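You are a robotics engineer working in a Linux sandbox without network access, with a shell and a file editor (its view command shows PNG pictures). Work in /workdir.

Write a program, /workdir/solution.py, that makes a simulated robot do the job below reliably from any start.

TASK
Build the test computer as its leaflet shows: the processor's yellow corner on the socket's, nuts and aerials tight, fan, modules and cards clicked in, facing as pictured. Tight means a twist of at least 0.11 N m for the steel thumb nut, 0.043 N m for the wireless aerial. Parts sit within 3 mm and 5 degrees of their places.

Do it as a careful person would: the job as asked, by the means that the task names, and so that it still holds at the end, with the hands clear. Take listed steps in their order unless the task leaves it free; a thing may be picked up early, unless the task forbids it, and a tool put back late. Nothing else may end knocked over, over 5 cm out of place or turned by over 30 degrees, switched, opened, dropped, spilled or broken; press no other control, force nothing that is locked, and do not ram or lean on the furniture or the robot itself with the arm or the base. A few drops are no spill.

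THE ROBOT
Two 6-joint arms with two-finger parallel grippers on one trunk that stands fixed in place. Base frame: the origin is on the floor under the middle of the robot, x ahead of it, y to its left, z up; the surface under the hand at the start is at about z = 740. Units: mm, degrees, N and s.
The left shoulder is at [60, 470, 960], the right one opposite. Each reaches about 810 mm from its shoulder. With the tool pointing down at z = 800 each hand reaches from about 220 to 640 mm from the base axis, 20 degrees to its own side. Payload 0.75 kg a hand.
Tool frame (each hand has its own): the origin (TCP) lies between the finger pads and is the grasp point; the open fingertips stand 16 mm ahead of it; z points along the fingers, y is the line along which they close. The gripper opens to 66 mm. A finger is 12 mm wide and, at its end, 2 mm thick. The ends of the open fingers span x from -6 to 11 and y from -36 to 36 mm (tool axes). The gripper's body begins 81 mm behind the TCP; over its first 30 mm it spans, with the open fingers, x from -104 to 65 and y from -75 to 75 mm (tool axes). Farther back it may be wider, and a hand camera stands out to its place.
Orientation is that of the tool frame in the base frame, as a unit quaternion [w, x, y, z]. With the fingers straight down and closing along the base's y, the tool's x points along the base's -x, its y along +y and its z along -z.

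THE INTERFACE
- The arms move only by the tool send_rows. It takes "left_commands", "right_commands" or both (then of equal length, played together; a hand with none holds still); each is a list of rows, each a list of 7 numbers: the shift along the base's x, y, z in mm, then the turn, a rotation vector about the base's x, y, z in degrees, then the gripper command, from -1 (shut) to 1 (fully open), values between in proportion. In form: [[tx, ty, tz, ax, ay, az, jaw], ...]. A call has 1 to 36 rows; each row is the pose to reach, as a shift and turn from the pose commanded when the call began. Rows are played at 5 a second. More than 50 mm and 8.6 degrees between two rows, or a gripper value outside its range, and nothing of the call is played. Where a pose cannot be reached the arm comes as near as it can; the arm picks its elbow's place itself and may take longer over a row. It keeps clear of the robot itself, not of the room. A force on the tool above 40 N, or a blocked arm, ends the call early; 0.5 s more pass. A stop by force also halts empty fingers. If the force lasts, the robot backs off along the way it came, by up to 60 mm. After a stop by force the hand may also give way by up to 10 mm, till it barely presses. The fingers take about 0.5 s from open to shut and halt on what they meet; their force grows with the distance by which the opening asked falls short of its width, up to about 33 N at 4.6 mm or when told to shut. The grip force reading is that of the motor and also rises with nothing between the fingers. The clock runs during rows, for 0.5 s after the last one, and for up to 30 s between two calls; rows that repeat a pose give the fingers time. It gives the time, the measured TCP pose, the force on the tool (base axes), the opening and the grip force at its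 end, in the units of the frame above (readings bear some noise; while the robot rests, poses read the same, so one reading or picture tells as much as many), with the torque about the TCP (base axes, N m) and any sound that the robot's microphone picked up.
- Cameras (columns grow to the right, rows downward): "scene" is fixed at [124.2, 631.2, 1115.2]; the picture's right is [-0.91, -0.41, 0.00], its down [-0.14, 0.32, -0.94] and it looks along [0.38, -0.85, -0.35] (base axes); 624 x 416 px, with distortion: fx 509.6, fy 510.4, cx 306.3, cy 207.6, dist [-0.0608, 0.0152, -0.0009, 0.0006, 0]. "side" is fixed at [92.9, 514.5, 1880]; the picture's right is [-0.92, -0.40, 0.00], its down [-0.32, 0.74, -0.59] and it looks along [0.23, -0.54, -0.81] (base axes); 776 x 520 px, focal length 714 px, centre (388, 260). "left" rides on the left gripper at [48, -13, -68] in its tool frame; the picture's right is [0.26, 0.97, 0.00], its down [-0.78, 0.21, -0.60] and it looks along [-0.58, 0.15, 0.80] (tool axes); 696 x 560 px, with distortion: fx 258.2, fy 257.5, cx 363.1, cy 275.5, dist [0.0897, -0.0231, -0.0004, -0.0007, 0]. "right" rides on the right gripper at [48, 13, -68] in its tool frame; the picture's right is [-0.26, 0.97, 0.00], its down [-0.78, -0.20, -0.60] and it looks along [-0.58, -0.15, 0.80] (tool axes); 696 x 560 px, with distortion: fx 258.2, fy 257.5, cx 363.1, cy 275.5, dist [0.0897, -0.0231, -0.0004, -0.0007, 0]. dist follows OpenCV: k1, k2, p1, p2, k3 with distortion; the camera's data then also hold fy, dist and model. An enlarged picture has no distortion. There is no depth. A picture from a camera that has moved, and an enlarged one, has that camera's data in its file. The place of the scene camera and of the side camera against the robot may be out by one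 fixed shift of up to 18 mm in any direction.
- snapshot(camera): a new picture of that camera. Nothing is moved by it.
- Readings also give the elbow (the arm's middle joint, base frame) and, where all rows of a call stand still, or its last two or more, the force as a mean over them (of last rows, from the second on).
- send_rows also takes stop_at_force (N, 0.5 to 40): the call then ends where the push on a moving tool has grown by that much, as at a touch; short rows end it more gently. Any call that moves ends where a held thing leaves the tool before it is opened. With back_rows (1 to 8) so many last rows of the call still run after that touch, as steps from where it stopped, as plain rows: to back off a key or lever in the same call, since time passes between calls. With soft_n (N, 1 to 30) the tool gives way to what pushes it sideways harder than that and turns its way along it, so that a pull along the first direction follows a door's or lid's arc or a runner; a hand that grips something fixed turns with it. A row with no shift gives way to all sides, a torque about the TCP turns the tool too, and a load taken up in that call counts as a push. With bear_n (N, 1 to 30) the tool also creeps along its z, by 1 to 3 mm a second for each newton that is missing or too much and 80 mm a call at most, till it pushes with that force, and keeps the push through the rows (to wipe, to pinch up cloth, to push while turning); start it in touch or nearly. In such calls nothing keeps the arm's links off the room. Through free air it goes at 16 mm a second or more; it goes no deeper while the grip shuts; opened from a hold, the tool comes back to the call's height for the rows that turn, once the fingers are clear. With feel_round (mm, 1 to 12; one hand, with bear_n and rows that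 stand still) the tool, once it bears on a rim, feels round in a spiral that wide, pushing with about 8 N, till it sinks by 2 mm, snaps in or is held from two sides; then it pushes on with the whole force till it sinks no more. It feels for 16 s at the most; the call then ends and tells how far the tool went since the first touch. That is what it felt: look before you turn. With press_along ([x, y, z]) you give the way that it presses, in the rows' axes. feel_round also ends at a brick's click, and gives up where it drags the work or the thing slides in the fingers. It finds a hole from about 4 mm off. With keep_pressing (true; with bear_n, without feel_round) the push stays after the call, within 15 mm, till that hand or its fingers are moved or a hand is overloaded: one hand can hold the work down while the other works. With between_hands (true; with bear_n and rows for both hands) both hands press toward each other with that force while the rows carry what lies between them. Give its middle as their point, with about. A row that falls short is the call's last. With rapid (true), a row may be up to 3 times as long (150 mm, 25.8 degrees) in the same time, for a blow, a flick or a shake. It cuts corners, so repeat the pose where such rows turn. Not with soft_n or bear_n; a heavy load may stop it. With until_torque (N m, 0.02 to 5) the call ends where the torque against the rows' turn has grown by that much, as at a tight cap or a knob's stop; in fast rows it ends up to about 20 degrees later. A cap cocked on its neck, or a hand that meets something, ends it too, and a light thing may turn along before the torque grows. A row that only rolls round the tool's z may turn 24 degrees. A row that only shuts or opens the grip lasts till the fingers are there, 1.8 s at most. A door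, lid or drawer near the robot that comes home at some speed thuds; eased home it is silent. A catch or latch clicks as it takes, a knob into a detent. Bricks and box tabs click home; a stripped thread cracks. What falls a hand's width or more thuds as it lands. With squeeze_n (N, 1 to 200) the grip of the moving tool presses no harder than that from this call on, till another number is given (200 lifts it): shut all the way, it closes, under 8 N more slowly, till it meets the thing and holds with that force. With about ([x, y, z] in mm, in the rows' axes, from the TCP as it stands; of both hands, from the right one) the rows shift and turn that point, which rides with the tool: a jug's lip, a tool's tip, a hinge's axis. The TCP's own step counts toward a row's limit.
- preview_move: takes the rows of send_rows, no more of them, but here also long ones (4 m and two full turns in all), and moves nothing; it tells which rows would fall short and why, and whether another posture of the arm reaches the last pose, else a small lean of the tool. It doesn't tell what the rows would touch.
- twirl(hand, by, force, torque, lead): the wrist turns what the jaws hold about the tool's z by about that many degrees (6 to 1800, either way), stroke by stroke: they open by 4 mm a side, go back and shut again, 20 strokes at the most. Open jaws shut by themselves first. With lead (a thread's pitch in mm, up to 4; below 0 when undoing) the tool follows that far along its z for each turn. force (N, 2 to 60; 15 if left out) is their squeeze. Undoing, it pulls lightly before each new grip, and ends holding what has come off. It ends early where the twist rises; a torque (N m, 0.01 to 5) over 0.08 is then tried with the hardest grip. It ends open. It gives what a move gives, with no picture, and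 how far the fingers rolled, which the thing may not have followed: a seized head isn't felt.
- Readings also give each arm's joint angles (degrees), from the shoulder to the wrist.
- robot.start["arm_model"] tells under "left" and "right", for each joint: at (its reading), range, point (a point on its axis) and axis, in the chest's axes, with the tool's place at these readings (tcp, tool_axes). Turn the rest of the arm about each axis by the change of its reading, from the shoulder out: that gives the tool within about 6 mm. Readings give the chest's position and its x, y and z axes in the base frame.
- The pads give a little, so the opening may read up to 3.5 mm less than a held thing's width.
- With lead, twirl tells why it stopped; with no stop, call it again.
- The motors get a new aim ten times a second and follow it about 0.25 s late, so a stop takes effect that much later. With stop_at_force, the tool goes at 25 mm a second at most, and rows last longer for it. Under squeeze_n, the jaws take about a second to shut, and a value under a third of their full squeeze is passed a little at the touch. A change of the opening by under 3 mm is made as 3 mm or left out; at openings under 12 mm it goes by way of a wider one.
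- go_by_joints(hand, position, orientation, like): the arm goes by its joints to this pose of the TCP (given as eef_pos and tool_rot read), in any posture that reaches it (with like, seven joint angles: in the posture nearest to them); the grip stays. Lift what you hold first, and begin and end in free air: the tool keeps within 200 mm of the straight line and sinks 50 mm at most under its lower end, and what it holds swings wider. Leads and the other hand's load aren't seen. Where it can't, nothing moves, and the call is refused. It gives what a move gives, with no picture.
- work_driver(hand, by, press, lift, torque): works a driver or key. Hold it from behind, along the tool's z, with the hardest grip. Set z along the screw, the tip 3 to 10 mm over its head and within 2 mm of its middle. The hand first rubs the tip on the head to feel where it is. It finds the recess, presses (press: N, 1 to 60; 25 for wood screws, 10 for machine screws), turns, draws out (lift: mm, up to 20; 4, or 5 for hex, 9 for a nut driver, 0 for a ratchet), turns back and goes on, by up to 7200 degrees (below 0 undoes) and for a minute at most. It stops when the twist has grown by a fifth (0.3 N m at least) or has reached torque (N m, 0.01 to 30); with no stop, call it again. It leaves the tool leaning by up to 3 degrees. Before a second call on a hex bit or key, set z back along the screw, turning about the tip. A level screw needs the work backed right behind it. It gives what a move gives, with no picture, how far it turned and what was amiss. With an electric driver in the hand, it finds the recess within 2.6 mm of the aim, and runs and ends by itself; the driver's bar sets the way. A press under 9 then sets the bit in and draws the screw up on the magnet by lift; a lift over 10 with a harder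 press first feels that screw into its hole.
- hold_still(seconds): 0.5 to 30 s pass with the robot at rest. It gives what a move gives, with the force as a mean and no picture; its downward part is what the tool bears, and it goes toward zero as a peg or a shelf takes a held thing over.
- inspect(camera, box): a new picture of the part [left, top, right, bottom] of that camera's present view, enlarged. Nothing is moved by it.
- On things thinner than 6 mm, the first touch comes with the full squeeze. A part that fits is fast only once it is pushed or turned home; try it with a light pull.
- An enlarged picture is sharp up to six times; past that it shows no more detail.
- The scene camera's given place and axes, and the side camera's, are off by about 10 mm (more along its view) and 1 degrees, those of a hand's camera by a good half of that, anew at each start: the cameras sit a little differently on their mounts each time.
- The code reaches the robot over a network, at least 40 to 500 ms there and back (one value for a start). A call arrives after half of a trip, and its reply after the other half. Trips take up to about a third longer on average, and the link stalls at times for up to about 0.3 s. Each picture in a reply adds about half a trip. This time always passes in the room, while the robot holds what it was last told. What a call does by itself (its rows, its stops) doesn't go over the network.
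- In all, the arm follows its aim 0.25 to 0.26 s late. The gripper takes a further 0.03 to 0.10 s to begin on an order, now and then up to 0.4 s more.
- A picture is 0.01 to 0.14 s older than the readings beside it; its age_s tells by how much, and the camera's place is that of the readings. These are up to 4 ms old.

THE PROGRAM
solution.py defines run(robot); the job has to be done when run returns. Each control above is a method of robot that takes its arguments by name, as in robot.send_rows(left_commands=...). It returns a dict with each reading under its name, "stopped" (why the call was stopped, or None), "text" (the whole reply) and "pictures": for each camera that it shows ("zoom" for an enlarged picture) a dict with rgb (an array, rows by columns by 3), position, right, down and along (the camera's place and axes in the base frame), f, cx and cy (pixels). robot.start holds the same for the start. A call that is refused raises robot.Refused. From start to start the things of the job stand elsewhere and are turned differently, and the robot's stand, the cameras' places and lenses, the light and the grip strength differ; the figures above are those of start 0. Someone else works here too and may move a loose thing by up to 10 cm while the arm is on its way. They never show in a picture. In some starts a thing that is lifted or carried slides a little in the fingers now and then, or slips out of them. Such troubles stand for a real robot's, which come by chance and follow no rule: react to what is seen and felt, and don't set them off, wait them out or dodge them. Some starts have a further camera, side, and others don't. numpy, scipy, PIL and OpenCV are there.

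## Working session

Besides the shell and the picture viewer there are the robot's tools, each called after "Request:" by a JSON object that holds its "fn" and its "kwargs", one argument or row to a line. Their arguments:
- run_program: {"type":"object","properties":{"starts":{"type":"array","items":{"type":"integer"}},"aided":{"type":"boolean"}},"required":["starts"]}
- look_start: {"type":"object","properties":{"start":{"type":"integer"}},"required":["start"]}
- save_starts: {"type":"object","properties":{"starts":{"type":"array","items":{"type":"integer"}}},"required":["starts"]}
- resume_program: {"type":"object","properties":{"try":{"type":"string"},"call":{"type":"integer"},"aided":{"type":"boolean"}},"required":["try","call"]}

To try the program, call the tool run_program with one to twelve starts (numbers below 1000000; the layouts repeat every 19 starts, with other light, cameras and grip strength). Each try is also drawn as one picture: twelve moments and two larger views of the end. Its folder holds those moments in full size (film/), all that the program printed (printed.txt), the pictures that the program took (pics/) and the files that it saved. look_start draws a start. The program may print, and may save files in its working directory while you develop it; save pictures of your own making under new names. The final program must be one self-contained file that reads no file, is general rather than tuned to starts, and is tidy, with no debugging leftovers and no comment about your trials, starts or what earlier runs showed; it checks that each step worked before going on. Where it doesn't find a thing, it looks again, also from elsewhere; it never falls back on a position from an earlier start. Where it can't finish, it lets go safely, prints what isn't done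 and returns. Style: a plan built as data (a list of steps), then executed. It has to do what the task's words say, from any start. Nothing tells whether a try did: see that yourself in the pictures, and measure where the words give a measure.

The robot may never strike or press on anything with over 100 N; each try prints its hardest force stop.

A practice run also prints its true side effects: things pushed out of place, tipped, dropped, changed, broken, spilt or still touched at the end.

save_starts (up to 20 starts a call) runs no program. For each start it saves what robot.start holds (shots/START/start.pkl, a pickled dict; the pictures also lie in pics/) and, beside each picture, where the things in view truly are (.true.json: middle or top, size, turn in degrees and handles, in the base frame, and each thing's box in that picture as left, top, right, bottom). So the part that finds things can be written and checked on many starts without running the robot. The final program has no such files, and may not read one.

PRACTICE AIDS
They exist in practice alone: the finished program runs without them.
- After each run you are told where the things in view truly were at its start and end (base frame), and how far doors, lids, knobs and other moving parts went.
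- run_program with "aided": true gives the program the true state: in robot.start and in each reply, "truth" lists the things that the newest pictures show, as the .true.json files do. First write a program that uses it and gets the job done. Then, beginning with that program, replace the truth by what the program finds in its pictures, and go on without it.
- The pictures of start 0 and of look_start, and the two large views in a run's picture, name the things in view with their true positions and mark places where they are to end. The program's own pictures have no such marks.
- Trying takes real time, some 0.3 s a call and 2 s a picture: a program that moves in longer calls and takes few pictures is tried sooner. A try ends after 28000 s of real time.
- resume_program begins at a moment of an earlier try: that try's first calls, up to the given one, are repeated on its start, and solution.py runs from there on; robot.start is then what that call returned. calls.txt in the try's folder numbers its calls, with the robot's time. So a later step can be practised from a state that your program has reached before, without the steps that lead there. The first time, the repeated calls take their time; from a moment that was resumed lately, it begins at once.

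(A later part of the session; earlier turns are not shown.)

```bash
cd /workdir && cat src/i_search.py src/n_scene.py
```

```text
from h_sight import *


# ---------------------------------------------------------------- finding the parts

# Log of red and of blue over green, log brightness against the mat, and log roughness: means, then spreads.
BACKDROP = np.array([(-0.31, 0.20, 0.0, -3.9, 0.05, 0.04, 0.22, 0.5), (-0.38, 0.25, -0.45, -3.5, 0.09, 0.06, 0.3, 0.6),
                     (0.15, -0.25, -0.06, -3.9, 0.06, 0.05, 0.2, 0.4), (0.19, -0.30, -0.5, -3.4, 0.07, 0.08, 0.3, 0.5)])
MATERIALS = {"copper": (0.43, -0.37, -0.6, -1.9, 0.16, 0.15, 0.55, 0.8),
             "dark": (-0.03, 0.03, -0.85, -2.9, 0.1, 0.09, 0.42, 0.75),
             "steel": (0, -0.02, 0.05, -2.3, 0.11, 0.1, 0.45, 0.6),
             "white": (0, 0, 0.5, -2.9, 0.07, 0.06, 0.3, 0.85),
             "red": (1.04, -0.05, -1.1, -2.7, 0.38, 0.17, 0.45, 0.7),
             "orange": (0.46, -0.58, 0, -3.1, 0.12, 0.22, 0.3, 0.65),
             "yellow": (0.08, -1.23, 0.4, -3.1, 0.07, 0.33, 0.35, 0.85),
             "blue": (-0.6, 0.53, -0.5, -3.2, 0.22, 0.08, 0.35, 0.6),
             "lime": (-0.58, -0.55, 0.5, -2.6, 0.13, 0.22, 0.3, 0.6),
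             "gold": (0.04, -0.5, -0.2, -2.0, 0.07, 0.2, 0.35, 0.5),
             "green": (-0.55, -0.11, -0.6, -2.9, 0.16, 0.12, 0.4, 0.8)}
NAMES = list(MATERIALS)


def mat_colour(views):
    x, y = np.meshgrid(np.arange(-150, 125, 12), np.r_[-335:-150:12, 160:340:12])
    points, colours = np.c_[x.ravel(), y.ravel(), np.full(x.size, MAT)], []
    for view in views:
        pixels = view.project(points)
        colours.append(sample(view.smooth, pixels)[view.shows(pixels) & (norm(points - view.camera[:3, 3], axis=1) < 400)])
    return np.median(np.vstack(colours), 0)


def likeness(view):
    """For every second pixel and each material, how likely the pixel shows it; below zero where nothing is seen."""
    if view.materials is None:
        shade = np.log(view.smooth[::2, ::2] + 8) - np.log(view.mat + 8)
        raw = np.log(view.rgb[..., 1] + np.float32(8))
        rough = cv2.GaussianBlur(np.abs(raw - cv2.GaussianBlur(raw, (0, 0), 1.2)), (0, 0), 1.5)[::2, ::2]
        traits = np.dstack([shade[..., 0] - shade[..., 1] - 0.29, shade[..., 2] - shade[..., 1] + 0.19, shade[..., 1],
                            np.log(rough + 0.01)]).astype(np.float32)
        chances = np.dstack([(1 + (((traits - row[:4]) / row[4:]) ** 2).sum(2) / 8) ** -6 / row[4:].prod()
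                             for row in np.vstack([list(MATERIALS.values()), BACKDROP]).astype(np.float32)])
        own, rest = chances[..., :len(NAMES)], chances[..., len(NAMES):].sum(2, keepdims=True)
        view.materials = (own / (0.75 * own + 0.25 * own.sum(2, keepdims=True) + rest + 0.5)).astype(np.float16)
        view.materials[view.free[::2, ::2] < 0.5] = -1
        view.materials[[0, -1]] = view.materials[:, [0, -1]] = -1
    return view.materials


def nearest_views(views, point, count):
    """The views that show a point best."""
    around = point + 12 * np.vstack([np.eye(3), -np.eye(3)])
    worth = [view.shows(view.project(around)).mean() ** 2 * view.focal[0] / norm(view.camera[:3, 3] - point)
             * (unit(view.camera[:3, 3] - point)[2] + 0.6) for view in views]
    return [views[index] for index in np.argsort(worth)[::-1][:count] if worth[index] > 0.3 * max(worth)]


class Search:
    """Looks for parts in some views of a stretch of the table, apart from the things that are known."""

    def __init__(self, views, known, veiled, low=(-215, -470), high=(260, 470)):
        self.views, self.known, self.strokes = views, list(known), {}
        self.veils = {view: (likeness(view)[..., 0] >= 0).astype(np.float32) for view in views}
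        for shape, frame, share in veiled:
            self.veil(shape, frame, share)
        self.grid = np.stack(np.meshgrid(*[np.arange(a, b, 5.0) for a, b in zip(low, high)], [8, 20, 34, 52],
                                         indexing="ij"), -1)
        self.cells = {view: self.cells_of(view, self.grid) for view in views}
        self.nearness = {view: (250 / norm(self.grid - view.camera[:3, 3], axis=-1).astype(np.float32)) ** 4 for view in views}

    def veil(self, shape, frame, share=0.0):
        """Lets the colours count only by a share where a thing shows."""
        for view, veil in self.veils.items():
            local = carry(inverse(view.camera) @ frame, shape.skin)
            local = local[local[:, 2] > 0.35 * norm(local, axis=1)]
            if len(local) > 2:
                hull = cv2.convexHull((view.pixels(local) / 2).astype(np.int32))
                np.minimum(veil, cv2.fillConvexPoly(np.ones_like(veil), hull, share), out=veil)

    def take(self, shape, frame):
        self.known.append((shape, frame))
        self.veil(shape, frame)

    def cells_of(self, view, points):
        height, width = self.veils[view].shape
        columns, rows = np.moveaxis((view.project(points) / 2 + 0.5).astype(np.int32), -1, 0)
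        return np.clip(rows, 0, height - 1) * width + np.clip(columns, 0, width - 1)

    def materials(self, view, cells, which):
        """How likely some cells of a view show some materials, and which of the cells count."""
        share = self.veils[view].ravel()[cells]
        return likeness(view).reshape(-1, len(NAMES))[cells, which] * share, share > 0

    def colour_score(self, shape, frames, views, count):
        """How well the colours in the views suit a shape at each of many poses, from 0 to 1."""
        some = np.nonzero(shape.colours != "")[0]
        some = some[pick_some(count, len(some))]
        which = [NAMES.index(colour) for colour in shape.colours[some]]
        turned = np.swapaxes(frames[:, :3, :3], 1, 2)
        points, normals = shape.points[some] @ turned + frames[:, None, :3, 3], shape.normals[some] @ turned
        total, weights = 0, np.full(len(frames), 1e-9)
        for view in views:
            values, seen = self.materials(view, self.cells_of(view, points), which)
            weight = np.maximum((unit(view.camera[:3, 3] - points) * normals).sum(2), 0) * np.where(seen, 1, 0.25)
            total, weights = total + (weight * np.where(seen, values, 0.15)).sum(1), weights + weight.sum(1)
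        return total / weights

    def edge_score(self, shape, frames, views, count):
        """How well the edges in the views suit a shape at each of many poses, from 0 to 1."""
        lines = np.vstack([shape.edges] + [line for line, _ in shape.flanks] * 2)
        radii = np.concatenate([np.zeros(len(shape.edges))] + [side * radii for side in (-1, 1) for _, radii in shape.flanks])
        some = pick_some(count, len(lines))
        points, along, one, other = lines[some].transpose(1, 0, 2)[:, None] @ np.swapaxes(frames[:, :3, :3], 1, 2)
        total, weights = 0, np.full(len(frames), 1e-9)
        for view in views:
            if view not in self.strokes:
                scale = view.focal[0] / norm(view.camera[:3, 3] - frames[0, :3, 3])
                self.strokes[view] = view.strokes(int(np.clip(scale, 2, 5))).astype(np.float16)
            ray = view.camera[:3, 3] - points - frames[:, None, :3, 3]
            spots = points + frames[:, None, :3, 3] + radii[some, None] * unit(np.cross(along, ray))
            pixels = view.project(spots)
            weight = (np.maximum((one * ray).sum(2), (other * ray).sum(2)) > 0) | (radii[some] != 0)
            values = stroke_scores(self.strokes[view], pixels, view.project(spots + along) - pixels)
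            total = total + (weight * np.where(view.shows(pixels), values, 0.2)).sum(1)
            weights = weights + weight.sum(1)
        return total / weights

    def spill(self, kind, frame):
        """How much of a part's colour shows just outside of its outline at a pose."""
        values = [[0.0]]
        for view in self.views:
            outside = np.ones(self.veils[view].shape, np.uint8)
            cv2.fillConvexPoly(outside, cv2.convexHull((view.project(carry(frame, kind.shape.skin)) / 2).astype(np.int32)), 0)
            away = cv2.distanceTransform(outside, cv2.DIST_L2, 3) * 2 * norm(view.camera[:3, 3] - frame[:3, 3]) / view.focal[0]
            values.append(likeness(view)[(away > 0.8) & (away < 3.5), NAMES.index(kind.colour)])
        return np.maximum(np.concatenate(values), 0).mean()

    def rest_score(self, shape, frames):
        """Near 1 for poses in which a shape neither floats nor stands in the table or in known things."""
        points = carry_balls(frames, shape.feet)[..., :3]
        gap = points[..., 2].copy()
        for other, frame in self.known:
            local = carry(inverse(frame), points)
            near = ((local > other.low - 10) & (local < other.high + 10)).all(-1)
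            gap[near] = np.minimum(gap[near], depth_in(other.solids, local[near]).min(1))
        return 1 / (1 + np.maximum(np.abs(gap.min(1)) - 1.2, 0) / 9)

    def score(self, shape, frames, views, count=70):
        sharp = [view.sharpest(carry(frames[0], shape.middle)) for view in views]
        return (self.colour_score(shape, frames, views, count) * (0.1 + self.edge_score(shape, frames, sharp, count))
                * self.rest_score(shape, frames))

    def spots(self, kind, count):
        """The places where a kind's colour shows most."""
        votes, weights = 0, 0.3
        for view in self.views:
            values, seen = self.materials(view, self.cells[view], NAMES.index(kind.colour))
            votes, weights = votes + seen * self.nearness[view] * values, weights + seen * self.nearness[view]
        votes = cv2.GaussianBlur((votes / weights).astype(np.float32), (0, 0), 0.7 if kind.round else 1.3)
        spots, least = [], 0.3 * votes.max()
        while len(spots) < count and votes.max() > least:
            spots.append(self.grid[np.unravel_index(votes.argmax(), votes.shape)])
            votes[norm(self.grid[..., :2] - spots[-1][:2], axis=-1) < 18 + 0.15 * kind.shape.radius] = 0
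        return spots

    def improve(self, shape, frame, views, spread, rounds):
        """Draws poses about one, again and again about the best of them; gives the last score and pose."""
        back, random = pose(-shape.middle), np.random.default_rng(0)
        frame, spread = frame @ inverse(back), np.array(spread, float)
        for _ in range(rounds):
            steps = random.normal(size=(70, 6)) * spread
            tried = np.tile(frame, (len(steps), 1, 1))
            tried[:, :3, 3] += steps[:, :3]
            tried[:, :3, :3] = Rotation.from_rotvec(steps[:, 3:], degrees=True).as_matrix() @ frame[:3, :3]
            worth = self.score(shape, tried @ back, views)
            best = steps[np.argsort(-worth)[:8]]
            frame, spread = nudged(frame, best.mean(0)), 0.4 * spread + 0.6 * best.std(0)
        return self.score(shape, (frame @ back)[None], views, 400)[0], frame @ back

    def guesses(self, kind, spot):
        """For each way that a part may rest, the pose about a spot that suits the colours best, with its score."""
        shape, views = kind.shape, nearest_views(self.views, spot, 4)
        for up in kind.rests if views else []:
            on_end = up in UP and kind.round
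            turns = [rz(yaw) @ turn(90 * np.cross(up, UP[0])) for yaw in ([0] if on_end else range(0, 360, 12))]
            height, reach = np.abs(up) @ (shape.high - shape.middle), 2 if on_end else 0.2 * shape.radius
            levels = (PCB + 1, SLOT_TOP + 2, 19) if (np.abs(spot[:2]) < (120, 145)).all() else (1, MAT + 1)
            frames = np.array([pose((spot[0] + x, spot[1] + y, level + height), rotation) @ pose(-shape.middle)
                               for rotation in turns for level in levels for x, y in ((0, 0), *(reach * CORNERS))])
            scores = self.colour_score(shape, frames, views, 60)
            yield scores.max(), (frames[scores.argmax()], views, (reach, reach, 5, 0, 0, 8))

    def sights(self, shape, frame):
        """The views that show a shape at a pose best, their enlarged pictures, and the solids that may hide it."""
        views = nearest_views(self.views, carry(frame, shape.middle), 5)
        others = [(other.solids, place) for other, place in self.known
                  if norm(carry(place, other.middle) - frame[:3, 3]) < other.radius + shape.radius + 40]
        return views, [view.sharpest(carry(frame, shape.middle)) for view in views], others

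    def mark_odds(self, kind, frame):
        """A factor that is the greater the better a part's marks and lesser colours show, and small if it is on its head."""
        (views, sharp, others), marks = self.sights(kind.shape, frame), kind.shape.only_marks(kind.colour)
        found = [Edges(view, marks, frame, 1.8, others) for view in sharp if len(marks.edges)]
        odds = np.exp(sum(2 * (edges.match(frame, 0.7)[1] - 0.28).sum() / len(marks.edges) for edges in found if edges.count))
        return odds * (0.25 + self.colour_score(marks, frame[None], views, 300)[0]) * (0.25 if frame[2, 2] < -0.8 else 1)

    def weigh(self, kind, frame, spreads):
        """Fits a part's edges from a pose on; gives how sure the result is, and its pose."""
        shape, (views, sharp, others) = kind.shape, self.sights(kind.shape, frame)
        frame, support = fit(shape, frame, sharp, spreads, (frame, trust(4, 6)), others)
        colours = self.colour_score(shape, frame[None], views, 600)[0] * (1 if len(views) > 1 else 0.4)
        return support * colours ** 0.7 * self.rest_score(shape, frame[None])[0] ** 2, frame

    def tumbled(self, shape, frame, count):
        """The best of many poses near one that are turned in any way."""
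        middle = carry(frame, shape.middle)
        frames = np.tile(pose(middle), (7000, 1, 1))
        frames[1:, :3, 3] += np.random.default_rng(0).normal(size=(len(frames) - 1, 3)) * 2.8
        frames[:, :3, :3] = Rotation.random(len(frames), random_state=1).as_matrix()
        frames = frames @ pose(-shape.middle)
        return list(frames[np.argsort(-self.score(shape, frames, nearest_views(self.views, middle, 3), 45))[:count]])

    def settled(self, shape, frame):
        """Some poses near one, level or less tipped, and higher or lower, from which a fit may do better."""
        middle = carry(frame, shape.middle)
        axis = max(np.vstack([frame[:3, :3].T, -frame[:3, :3].T]), key=lambda axis: axis[2])
        tip = unit(np.cross(axis, UP[0])) * np.degrees(np.arccos(min(axis[2], 1)))
        views = nearest_views(self.views, middle, 3)
        starts = [pose(middle + [0, 0, rise], turn(share * tip) @ frame[:3, :3]) @ pose(-shape.middle)
                  for share, rise in ((1, -3), (1, 0), (1, 3), (0.5, 0))]
        return [self.improve(shape, start, views, (2, 2, 1, 0, 0, 3), 3)[1] for start in starts if views]

    def find(self, kind, hints=()):
        """How sure the likeliest pose of a part of some kind is, and that pose."""
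        def best(found, count):
            return [one for _, one in sorted(found, key=lambda one: -one[0])[:count]]
        shape = kind.shape
        guesses = [guess for spot in self.spots(kind, 8) for guess in self.guesses(kind, spot)]
        level = [self.improve(shape, *guess, 5) for guess in best(guesses, 9)]
        level += [(1, hint) for hint in hints]
        leaning = [self.improve(shape, frame, nearest_views(self.views, carry(frame, shape.middle), 4),
                                (5, 5, 4, 14, 14, 7), 7) for frame in best(level, 4)]
        fitted = [self.weigh(kind, frame, (2.5, 1.5, 1, 0.7)) for frame in best(level, 2) + best(leaning, 3)]
        fitted += [self.weigh(kind, frame, (1, 0.7)) for frame in [*kind.holders, *hints]]
        fitted += [self.weigh(kind, frame, (1.5, 1, 0.7)) for start in best(fitted, 1) for frame in self.settled(shape, start)]
        if shape.radius < 20:
            for _ in range(2):
                fitted += [self.weigh(kind, frame, (2, 1.2, 0.7)) for start in best(fitted, 1)
                           for frame in self.tumbled(shape, start, 14)]
        return max((self.weigh(kind, frame @ twin, (1.5, 1, 0.7, 0.5)) for frame in best(fitted, 1) for twin in kind.twins),
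                   key=lambda found: found[0] * (kind.round or self.mark_odds(kind, found[1])), default=(0, None))
from m_grips import *


# ---------------------------------------------------------------- keeping track of the parts

SURE = 0.3
LEAFLET = Shape([box(0, 0, 1, 420, 0, 297)], spacing=10)


def find_leaflet(views):
    """The leaflet and the room behind it; all the room in which it may lean, if it does not show."""
    lean = pose((-96.4, 0, 5.2), ry(30))
    outline = carry(pose((290, 10, 0)) @ lean, LEAFLET.edges[:, 0])
    views = sorted(views, key=lambda view: -view.shows(view.project(outline)).sum())[:6]
    frames = np.array([pose((x, y, 0), rz(yaw)) @ lean
                       for x, y, yaw in grid(range(235, 350, 5), range(-50, 80, 6), np.arange(-15, 16, 1.5))])
    scores = Search(views, [], []).edge_score(LEAFLET, frames, views, 60)
    frame, support = max((fit(LEAFLET, frame, views, (4, 2.5, 1.5), (frame, trust((10, 10, 1), (0.5, 0.5, 3))))
                          for frame in frames[np.argsort(-scores)[:4]]), key=lambda found: found[1])
    if support < 0.45:
        return Thing("leaflet", leaflet_shape(), np.eye(4), veil=0.6)
    return Thing("leaflet", Shape([box(47, 0, 100, 426, -10, 300)], spacing=30), frame, veil=0.4)


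def search_in(cell, views, without=(), *stretch):
    """A search in some views, in which all things but some are known."""
    known = [thing for thing in cell.things if thing.frame is not None and thing not in (UNSEEN, *without)]
    return Search(views, [(thing.shape, thing.frame) for thing in known],
                  [(FLOOR, np.eye(4), 0.6)] + [(thing.shape, thing.frame, thing.veil) for thing in known], *stretch)


def take_stock(cell):
    """Looks round and finds all the parts."""
    try:
        views = look_round(cell)
    except Setback:
        views = look_round(cell)
    cell.things = [Thing("mainboard", MAINBOARD, np.eye(4), veil=0.4, fitted=True),
                   Thing("tray", TRAY, np.eye(4), veil=1),
                   Thing("deck", DECK, cell.arms[0].base, veil=1), find_leaflet(views)]
    search, doubtful = search_in(cell, views), []
    for kind in KINDS:
        sureness, frame = search.find(kind)
        cell.things.append(Thing(kind.name, kind.shape, frame, kind))
        if frame is not None:
            search.take(kind.shape, frame)
        if sureness < SURE:
            doubtful.append(cell.things[-1])
    for part in doubtful:
        with watchful(cell), contextlib.suppress(Setback):
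            locate(cell, part)


@contextlib.contextmanager
def watchful(cell):
    """Keeps the hands above anything that may lie on the table unseen."""
    cell.things.append(UNSEEN)
    try:
        yield
    finally:
        cell.things.remove(UNSEEN)


def visible_share(cell, arm, eyes, points, part):
    """For each eye, the share of some points that neither the things nor the other arm hide."""
    rays = unit(eyes[:, None] - points)
    steps = np.r_[6:40:6, 45:130:14, 150:260:25][:, None]
    probes = np.insert(points[:, None] + steps * rays[:, :, None], 3, 0, axis=-1)
    free = cell.room(probes, [part, UNSEEN]).min(-1) > 0
    return (free & (ball_gap(probes, cell.arm_balls(cell.other(arm), False)) > 1)).mean(1)


def vantage(cell, arms, part, points, eyes=(), steep=0.0):
    """Takes a hand to where its camera sees some points of a part well, and from another side than some eyes do."""
    target, options = points.mean(0), []
    for arm in arms:
        frames = np.concatenate([viewpoints(cell, arm, target, distance, (0, 18, 35, 50), room=14).reshape(-1, 4, 4)
                                 for distance in (190, 240, 300, 370)])
        if len(frames):
            frames = frames[ball_gap(carry_balls(frames, coarse_hand(OPEN)), cell.arm_balls(cell.other(arm))) > 25]
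        if not len(frames):
            continue
        cameras = (frames @ arm.eye)[:, :3, 3]
        sides = unit(cameras - target)
        novelty = np.minimum(cdist(sides, unit(np.array(eyes) - target)).min(1), 1) if len(eyes) else 0
        worth = novelty + steep * sides[:, 2] - 0.003 * norm(cameras - target, axis=1) - 0.0003 * effort(arm, frames)
        worth += 0.1 * cell.whims(len(frames)) - 0.5 * np.exp(-arm.margin(frames) / 6)
        if part.holder:
            worth += np.minimum(specks_in_sight(frames @ arm.eye), 50) / 60
        some = np.argsort(-worth)[:260]
        worth = worth[some] + 2.5 * visible_share(cell, arm, cameras[some], points, part)
        options += [(worth[index], arm, frames[some[index]]) for index in np.argsort(-worth)[:24:4]]
    for _, arm, frame in sorted(options, key=lambda option: -option[0]):
        way = cell.route(arm, arm.read_for(frame))
        if way is not None:
            cell.follow(arm, way)
            return arm
    return None


def examine(cell, part, arms):
    """Looks at a lying part from several sides, and fits it there or nearby; gives how sure that is."""
    views, sureness = [], 0
    for count in range(1, 5):
        points = carry(part.frame, part.shape.points[pick_some(8, len(part.shape.points))])
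        eyes = [view.camera[:3, 3] for view in views]
        arm = (vantage(cell, arms[:1], part, points, eyes, 0.2 if views else 2)
               or vantage(cell, arms[1:], part, points, eyes, 0.2 if views else 2))
        if arm is None:
            break
        views.append(cell.look(arm, part.middle + 1.25 * (carry(part.frame, part.shape.corners) - part.middle)))
        if count >= (3 if part.kind is NUT else 2):
            search = search_in(cell, views, [part], part.middle[:2] - 130, part.middle[:2] + 130)
            sureness, frame = search.find(part.kind, [part.frame])
            moved = frame is not None and norm(carry(frame, part.shape.middle) - part.middle) > 0.5 * part.shape.radius
            if sureness > 0.6 * SURE:
                part.frame = frame
            if moved or sureness > SURE or sureness < 0.6 * SURE:
                return 0.99 * SURE * (sureness > 0.6 * SURE) if moved else sureness
    return sureness


def seek(cell, part):
    """Looks over the whole table for a part whose place is not known."""
    part.frame, views = None, []
    with watchful(cell):
        for arm in cell.arms:
            cell.make_way(arm)
            views += survey(cell, arm, [(x, -y * arm.sign) for x, y in SPOTS + [(0, 70)]])
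    part.frame = search_in(cell, views).find(part.kind)[1]


def locate(cell, part):
    """Makes sure where a lying part is."""
    for attempt in range(5):
        if part.frame is None:
            seek(cell, part)
        if part.frame is not None:
            sureness = examine(cell, part, sorted(cell.arms, key=lambda arm: norm(arm.shoulder - part.middle)))
            if sureness > SURE * (1 - 0.1 * attempt):
                return
            if sureness < 0.6 * SURE:
                part.frame = None
    raise Setback(f"the {part.name} is not to be found")
```

```bash
cd /workdir && cat src/o_plan.py src/m_grips.py
```

```text
from n_scene import *


# ---------------------------------------------------------------- choosing the grips that bring a part to its place

PUT_DOWN, HAND_OVER = 7.0, 6.0      # what a change of grip costs


def free_map(cell, without):
    """How far each 5 mm square of the table lies from things and from edges."""
    free = np.zeros((181, 91), np.uint8)
    free[5:-5, 5:-13] = 1
    for thing in cell.things:
        if thing.frame is None or thing in without or thing.name in ("deck", "leaflet"):
            continue
        for solid in thing.shape.solids:
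            corners = carry(thing.frame, solid[:3] + solid[3:6] * grid((-1, 1), (-1, 1), (-1, 1)))
            outline = cv2.convexHull(map_cells(corners).astype(np.int32))
            if corners[:, 2].max() > MAT + 1 or thing.kind:
                cv2.fillConvexPoly(free, outline, 0)
            cv2.polylines(free, [outline], True, 0, 1 + int(max(corners[:, 2].max() - 60, 0) / 6))
    return 5 * cv2.distanceTransform(free, cv2.DIST_L2, 3)


def map_cells(points):
    return np.clip((points[..., :2] + [225, 450]) / 5 + 0.5, 0, [90, 180]).astype(int)


def stations(cell, part, without):
    """Poses in which a part can be put down for a while, within reach of both arms or near one of them."""
    shape, free = part.shape, free_map(cell, without)
    spots = grid(range(-190, 160, 10), range(-420, 421, 10), (0,))
    spots[:, 2] = MAT * (depth_in(TRAY.solids[:1], spots)[:, 0] < 0)
    distances = np.array([norm((spots - arm.shoulder)[:, :2], axis=1) for arm in cell.arms])
    strains = np.vstack([np.maximum(np.abs(distances - 440) - 40, 0), np.maximum(distances.max(0) - 520, 0)])
    strains, places = strains + 3 * np.maximum(FRONT + 70 - spots[:, 0], 0), []
    for up in part.kind.stands:
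        height = np.abs(up) @ (shape.high - shape.middle)
        for yaw in [0] if up in UP and part.kind.round else range(0, 360, 30):
            lying = pose((0, 0, height), rz(yaw) @ turn(90 * np.cross(up, UP[0]))) @ pose(-shape.middle)
            columns, rows = np.moveaxis(map_cells(spots[:, None] + carry(lying, shape.feet[:, :3])), -1, 0)
            room = free[rows, columns].min(1)
            worth = np.where(room > 7, np.minimum(room, 30 + 1.2 * height) - 0.3 * strains + 8 * cell.whims(len(room)), -np.inf)
            places += [shifted(lying, spots[index]) for index in set(worth.argmax(1)) if room[index] > 7]
    return places


def pair_costs(grips):
    """What it costs for two hands to hold a part by each two grips, and the turn of the second that does best."""
    hands = np.array([carry_balls(frame, coarse_hand(width + 10)) for frame, width in zip(grips.frames, grips.widths)])
    turns = grips.alike[::3] if grips.kind.round else grips.alike[:1]
    costs = np.full((len(turns), len(hands), len(hands)), np.inf)
    for cost, turning in zip(costs, turns):
        others = carry_balls(turning, hands.reshape(-1, 4))
        for row, hand, frame in zip(cost, hands, grips.frames):
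            room = (cdist(hand[:, :3], others[:, :3]) - hand[:, 3:] - others[:, 3]).min(0).reshape(len(hands), -1).min(1)
            alike = (turning @ grips.frames)[:, :3, 2] @ frame[:3, 2]
            row[:] = np.where((room > 3) & (alike < 0.6), HAND_OVER + 8 * np.exp(-np.abs(room) / 6) + alike ** 2, np.inf)
    return costs.min(0), turns[costs.argmin(0)]


def meeting(cell, part, frames, widths):
    """A pose of a part, low over the table, at which the left and the right hand can hold it by a grip each, or None."""
    backed = [frame @ np.array([pose((0, 0, -back)) for back in (0, 15, 30, 50)]) for frame in frames]
    hands = [hand_balls(arm.sign, min(width + 10, OPEN)) for arm, width in zip(cell.arms, widths)]
    if min(ball_gap(carry_balls(backed[one], hands[one]), carry_balls(frames[1 - one], hands[1 - one])).min()
           for one in (0, 1)) < 5.5:
        return None
    left, right = frames[0][:3, 2], frames[1][:3, 2]
    across = unit(right - left)
    below = unit(left + right + 0.01 * frames[0][:3, 0] - across * (across @ (0.01 * frames[0][:3, 0])))
    upright = inverse(pose((frames[0][:3, 3] + frames[1][:3, 3]) / 2, np.c_[np.cross(below, across), across, -below]))
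    middle = (cell.arms[0].shoulder + cell.arms[1].shoulder) / 2
    options = grid((-180, -120, -60), (-60, 0, 60), range(90, 260, 30), (-25, 0, 25), (-25, 0, 25), (-30, 0, 30, 60, 90))
    places = np.array([pose((x, middle[1] + y, z), rz(heading) @ rx(lean) @ ry(-tip)) @ upright
                       for x, y, z, heading, lean, tip in options])
    margin = np.min([arm.margin(places @ tool) for arm, tools in zip(cell.arms, backed) for tool in tools[::3]], 0)
    worth = np.minimum(margin, 20) - 0.15 * options[:, 2] - 20 * (options[:, 0] < FRONT + 50) + 5 * cell.whims(len(options))
    places = places[margin > 4][np.argsort(-worth[margin > 4])]
    balls = np.vstack([carry_balls(frame, coarse_hand(width + 10)) for frame, width in zip(frames, widths)]
                      + [part.shape.balls[::3]])
    free = cell.room(carry_balls(places, balls), [part]).min(1) > 22 if len(places) else np.zeros(0, bool)
    return places[free.argmax()] if free.any() else None


class Transfer:
    """The cheapest chain of grips that takes a part to a goal; without a goal, to any free spot."""

    def __init__(self, cell, part, goal, pushed=False):
        self.cell, self.part, self.goal = cell, part, goal
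        self.grips = cell.grips[part.kind]
        if part.holder:
            self.grips = self.grips.with_taken(inverse(part.holder.in_hand), part.holder.width)
        self.start, self.end = np.full((2, 2, len(self.grips.frames)), np.inf)
        if part.holder:
            self.start[cell.arms.index(part.holder), -1] = 0
        else:
            self.start = self.costs_at(part.frame) + self.grips.flaws
        if goal is not None:
            self.end = self.costs_at(goal) + np.where(pushed & ~self.grips.pushes, 5 * HAND_OVER, 0)
        if part.holder and part.holder.hold_failed:
            self.end[:, -1] += 4 * PUT_DOWN

    def costs_at(self, place):
        return np.array([hold_costs(self.cell, arm, self.part, place, self.grips)[0] for arm in self.cell.arms])

    def keep_some_grips(self):
        """Goes on with the grips that suit the start or the end best, and an even share of the others."""
        count = len(self.grips.frames)
        some = set(pick_some(130, count)) | {count - 1}
        for costs in (*self.start, *(self.end + self.grips.flaws)):
            order = np.argsort(costs)[:np.isfinite(costs).sum()]
            some |= set(order[:25]) | set(order[pick_some(45, len(order))])
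        some = sorted(some)
        self.grips, self.start, self.end = self.grips.only(some), self.start[:, some], self.end[:, some]

    def chain(self, tables, pairs):
        """The cheapest way as a cost and a list of (side, grip, what follows, where or to which grip)."""
        values = [self.end if self.goal is not None else tables.min(0, initial=np.inf)]
        for _ in range(3):
            anew = values[-1] + self.grips.flaws
            waiting = PUT_DOWN + (tables + anew).min((1, 2), initial=np.inf)
            values.append(np.min([values[0], (tables + waiting[:, None, None]).min(0, initial=np.inf),
                                  (pairs + anew[::-1, None]).min(2)], 0))
        side, grip = np.unravel_index((self.start + values[-1]).argmin(), self.start.shape)
        cost, links = self.start[side, grip] + values[-1][side, grip], []
        while np.isfinite(cost) and values[-1][side, grip] < values[0][side, grip]:
            value, anew = values.pop()[side, grip], values[-1] + self.grips.flaws
            takers = pairs[grip] + anew[1 - side]
            if takers.min() <= value + 1e-6:
                links.append((side, grip, "hand over", takers.argmin()))
                side, grip = 1 - side, takers.argmin()
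            else:
                totals = tables[:, side, grip, None, None] + tables + anew
                station, *taker = np.unravel_index(totals.argmin(), totals.shape)
                links.append((side, grip, "put down", station))
                side, grip = taker
        last = ("set in", None) if self.goal is not None else ("put down", tables[:, side, grip].argmin() if len(tables) else 0)
        return cost, links + [(side, grip, *last)]

    def solve(self):
        """The first grip, what follows on it, and for that the place, or the other hand's grip and the meeting."""
        cell, part = self.cell, self.part
        direct = self.start + self.end
        if direct.min() < min(self.start.min() + (self.end + self.grips.flaws).min() + HAND_OVER, 1e9) + 3 * bool(part.holder):
            side, grip = np.unravel_index(direct.argmin(), direct.shape)
            return cell.arms[side], self.grips.only([grip]), "set in", self.goal
        if not np.isfinite(self.start).any() or not (self.goal is None or np.isfinite(self.end).any()):
            raise NoRoom(f"there is no room to hold the {part.name}")
        self.keep_some_grips()
        places = stations(cell, part, [part] * (self.goal is not None or part.holder is not None))
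        tables = np.array([[rough_costs(arm, place, self.grips) for arm in cell.arms] for place in places])
        tables = tables.reshape(-1, *self.start.shape)
        (pairs, turns), checked, meetings = pair_costs(self.grips), set(), {}
        for _ in range(80):
            cost, links = self.chain(tables, pairs)
            if not np.isfinite(cost):
                break
            sound = True
            for side, grip, action, detail in links:
                if action == "put down" and detail not in checked:
                    checked.add(detail)
                    tables[detail], sound = self.costs_at(places[detail]), False
                if action == "hand over":
                    frames = [self.grips.frames[grip], turns[grip, detail] @ self.grips.frames[detail]]
                    order = slice(None, None, 1 - 2 * side)
                    place = meeting(cell, part, frames[order], self.grips.widths[[grip, detail]][order])
                    meetings[grip, detail] = frames[1], self.grips.widths[detail], place
                    if place is None:
                        pairs[grip, detail], sound = np.inf, False
            if sound:
                side, grip, action, detail = links[0]
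                self.links = cost, links
                target = self.goal if action == "set in" else places[detail] if action == "put down" else meetings[grip, detail]
                return cell.arms[side], self.grips.only([grip]), action, target
        raise NoRoom(f"no chain of grips takes the {part.name} to its place")


def rough_costs(arm, place, grips):
    """The least that each grip may cost on a part that lies free at a place."""
    costs, tools = reach_costs(arm, place, grips, 20)
    level = carry(place, grips.kind.shape.feet[:, :3])[:, 2].min()
    some = np.isfinite(costs)
    balls = carry_balls(tools[some], np.vstack([BODY_BALLS, [(56, 0, -86, 22)]]))
    costs[some] += np.where((balls[..., 2] - balls[..., 3]).min(1) > level + 4, 0.7, np.inf)
    return costs.min(0)
from l_survey import *


# ---------------------------------------------------------------- ways to hold the parts

PAD = np.array([(x, 0, z) for z in (15.7, 14, 11, 7, 3) for x in (-1, 2, 5, 8)], float)
PAD_WEIGHTS = np.repeat([3, 3, 2, 1, 1], 4) / 40


def needed_room(balls):
    """How far each ball of a hand has to stay from things, in its tool frame."""
    return 0.3 + 0.04 * (TIP - balls[:, 2])


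class Grips:
    """The ways to hold a kind of part: the tool's pose in the part's frame, the width, and how poor each grip is."""

    def __init__(self, kind, pinches, alike, weight, centre):
        self.kind, self.weight, self.centre = kind, weight, np.array(centre, float)
        self.alike = np.array([pose(rotation=rz(angle)) for angle in range(0, 360, alike)])
        rows = [row for pinch in pinches for row in self._pinches(*pinch)]
        self.frames, self.widths, self.flaws, self.pushes = (np.array(column) for column in zip(*rows))

    def _pinches(self, solid, axis, spots, depths, flaw, pushes):
        """Grips across an axis of a solid, the fingertips so deep past each spot; pushes: how far off its middle."""
        shape, middle, half = self.kind.shape, solid[:3], solid[3:6]
        closing, width = np.eye(3)[axis], 2 * half[axis]
        face = np.where(closing, 99, half if not solid[6] else [3.6, 3.6, half[2]])
        balls = hand_balls(0, width + 6)
        balls, tips = balls[balls[:, 2] < -12], grid((-1.4, 8.4), (-width / 2 - 1, width / 2 + 1), (TIP,))
        for spot, depth, angle, side in itertools.product(spots, depths, range(0, 360, 10), (-1, 1)):
            along = turn(angle * closing) @ np.roll(closing, 1)
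            axes = np.stack([np.cross(side * closing, along), side * closing, along], 1)
            frame = pose(np.insert(spot, axis, middle[axis]), axes) @ pose((-3.5, 0, depth - TIP))
            pad = carry(frame, PAD)
            cover = PAD_WEIGHTS * (np.abs(pad - middle) < face + 0.3).all(1)
            if cover.sum() < (0.3 if min(face) > 3.2 else 0.15):
                continue
            touch = cover @ pad / cover.sum()
            if (depth_in(shape.solids, carry(frame, balls[:, :3])).min(1) < balls[:, 3] + 1).any():
                continue
            if depth_in(shape.solids, carry(frame, tips)).min() < 0.4:
                continue
            lever = norm(np.cross(touch - self.centre, closing))
            shown = norm(np.cross(shape.corners - shape.middle, axes @ unit([-3, 0, 5])), axis=1).max() / shape.radius
            yield (frame, width, flaw + 3 * (1 - cover.sum()) ** 2 + 0.06 * self.weight * lever + 10 * max(0.45 - shown, 0),
                   abs(touch[0]) <= pushes and along[2] < 0.2)

    def only(self, some):
        fewer = copy.copy(self)
        fewer.frames, fewer.widths, fewer.flaws, fewer.pushes = (
            column[some] for column in (self.frames, self.widths, self.flaws, self.pushes))
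        return fewer

    def with_taken(self, frame, width):
        """These grips and, last, one that is already taken and cannot be chosen anew."""
        more = self.only(np.r_[:len(self.frames), np.argmin(norm((self.frames - frame)[:, :3] * [30, 30, 30, 1], axis=(1, 2)))])
        more.frames[-1], more.widths[-1], more.flaws[-1] = frame, width, np.inf
        return more

    def shun(self, frame):
        """Makes the grips that are like one that has failed cost more."""
        unlike = norm((self.alike[:, None] @ self.frames - frame)[..., :3, :] * [15, 15, 15, 1], axis=(2, 3)).min(0)
        self.flaws = self.flaws + 4 * np.exp(-(unlike / 9) ** 2)

    def taken(self, some):
        return np.broadcast_to(np.isinf(self.flaws), some.shape)[some]


def card_grips(kind, alike, weight, places, others=()):
    body = kind.shape.solids[0]
    top = kind.shape.high[2]
    faces = (body, 1, grid(places, (top - 10, top - 20)), (6,), 0, max(0.3 * body[3], 10))
    return Grips(kind, [faces, *others], alike, weight, body[:3])


def all_grips():
    def body(kind, index=0):
        return kind.shape.solids[index]
    whole_memory = box(0, 0, 126, 5, 0, 36)[0]
    return {grips.kind: grips for grips in (
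        Grips(PROCESSOR, [(body(PROCESSOR), axis, [(0, 4)], (-2.5, -1.6, -0.7, 0.2, 1.1), 0, 99) for axis in (0, 1)],
              360, 0.2, (0, 0, 3)),
        Grips(SINK, [(body(SINK), 1, grid((-12, 0, 12), (9, 15)), (5,), 0, 99),
                     (body(SINK), 0, grid((-12, 0, 12), (15,)), (5,), 1, 99)], 180, 2.5, (0, 0, 9)),
        Grips(NUT, [(body(NUT), 1, grid((0,), (10, 14, 18)), (3, 6), 0, 99),
                    (box(0, 0, 11, 11, 0, 23.7)[0], 2, grid((0,), (0,)), (3,), 2, 99)], 15, 0.3, (0, 0, 13)),
        Grips(FAN, [(body(FAN), 1, grid((-12, 0, 12), (8,)), (3, 5.5), 0, 99)], 90, 0.4, (0, 0, 7)),
        Grips(AERIAL, [(body(AERIAL), 1, grid((0,), (50, 70, 90)), (7,), 0.5, 99),
                       (box(0, 0, 14, 14, 0, 34)[0] + np.eye(7)[6], 1, grid((0,), (14, 26)), (7,), 0, 99)],
              15, 0.2, (0, 0, 45)),
        card_grips(MEMORY, 180, 0.3, (-56, -38, -18, 0, 18, 38, 56),
                   [(whole_memory, 2, grid((-45, -22, 0, 22, 45), (0,)), (2.5,), 2, -1)]),
        card_grips(YELLOW, 180, 0.3, (-16, 0, 16), [(body(YELLOW), 0, grid((0,), (16, 24, 32)), (2, 5), 0.5, -1),
                                                    (box(0, 0, 49, 14, 0, 40)[0], 2, grid((0,), (0,)), (4.5,), 3, -1)]),
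        card_grips(ORANGE, 180, 0.2, (-5, 0, 5), [(body(ORANGE), 0, grid((0,), (20, 29, 38)), (1.5, 3.5), 0.5, -1),
                                                  (box(0, 0, 22, 9, 0, 46)[0], 2, grid((0,), (0,)), (3,), 3, -1)]),
        card_grips(GRAPHICS, 360, 1.5, (-60, -40, -20, 0, 20, 40, 60),
                   [(body(GRAPHICS), 2, grid((-64, -52, 52, 64), (0,)), (4, 7), 1, -1)]),
        card_grips(SOUND, 360, 0.3, (-24, -10, 0, 10, 24), [(box(0, 0, 70, 9, 6, 50)[0], 2, grid((-24, 24), (0,)), (3,), 1, -1)]))}


def reach_costs(arm, place, grips, rise):
    """Tool poses for all grips on a part at a place, and how awkward each is for an arm, whatever is in the way.

    The arm also has to reach each pose raised by rise.
    """
    tools = place @ grips.alike[:, None] @ grips.frames
    costs = np.full(tools.shape[:2], np.inf)
    some = tools[..., 2, 2] < 0.1
    margin = np.minimum(arm.margin(tools[some]), arm.margin(pose((0, 0, rise)) @ tools[some])) + 1.2 * grips.taken(some)
    costs[some] = np.where(margin > 1.5, 3 * np.exp(-np.abs(margin) / 5) + 2.5 * (1 + tools[some][:, 2, 2]), np.inf)
    return costs, tools


def hold_costs(cell, arm, part, place, grips, rise=20):
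    """For each grip, how awkward it is for an arm on a part at a place, with the best tool pose and opening for it."""
    reach, tools = reach_costs(arm, place, grips, rise)
    costs, gaps = np.full(reach.shape, np.inf), np.zeros(reach.shape)
    hopeful = np.isfinite(reach)
    hopeful[hopeful] = cell.room(carry_balls(tools[hopeful], np.vstack([BODY_BALLS, BODY_BALLS - [0, 0, 20, 0]])), [part]).min(1) > 0
    for spare, price in ((20, 0), (11, 0.7), (6, 2)):
        for width in np.unique(grips.widths):
            some = hopeful & (grips.widths == width) & (costs > price + 1)
            if not some.any():
                continue
            gap = min(width + spare, OPEN)
            balls = np.vstack([hand_balls(arm.sign, gap), hand_balls(arm.sign, width)[:2 * len(FINGER_BALLS)]])
            slack = (cell.room(carry_balls(tools[some], balls), [part]) - needed_room(balls)).min(1) + grips.taken(some)
            cost = np.where(slack > -2.5, price + 3 * np.exp(-np.maximum(slack, -3) / 2) + 12 * (slack < 0), np.inf)
            gaps[some] = np.where(cost < costs[some], gap, gaps[some])
            costs[some] = np.minimum(costs[some], cost)
    costs += reach
    best = costs.argmin(0), np.arange(len(grips.frames))
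    return costs[best], tools[best], gaps[best]
```

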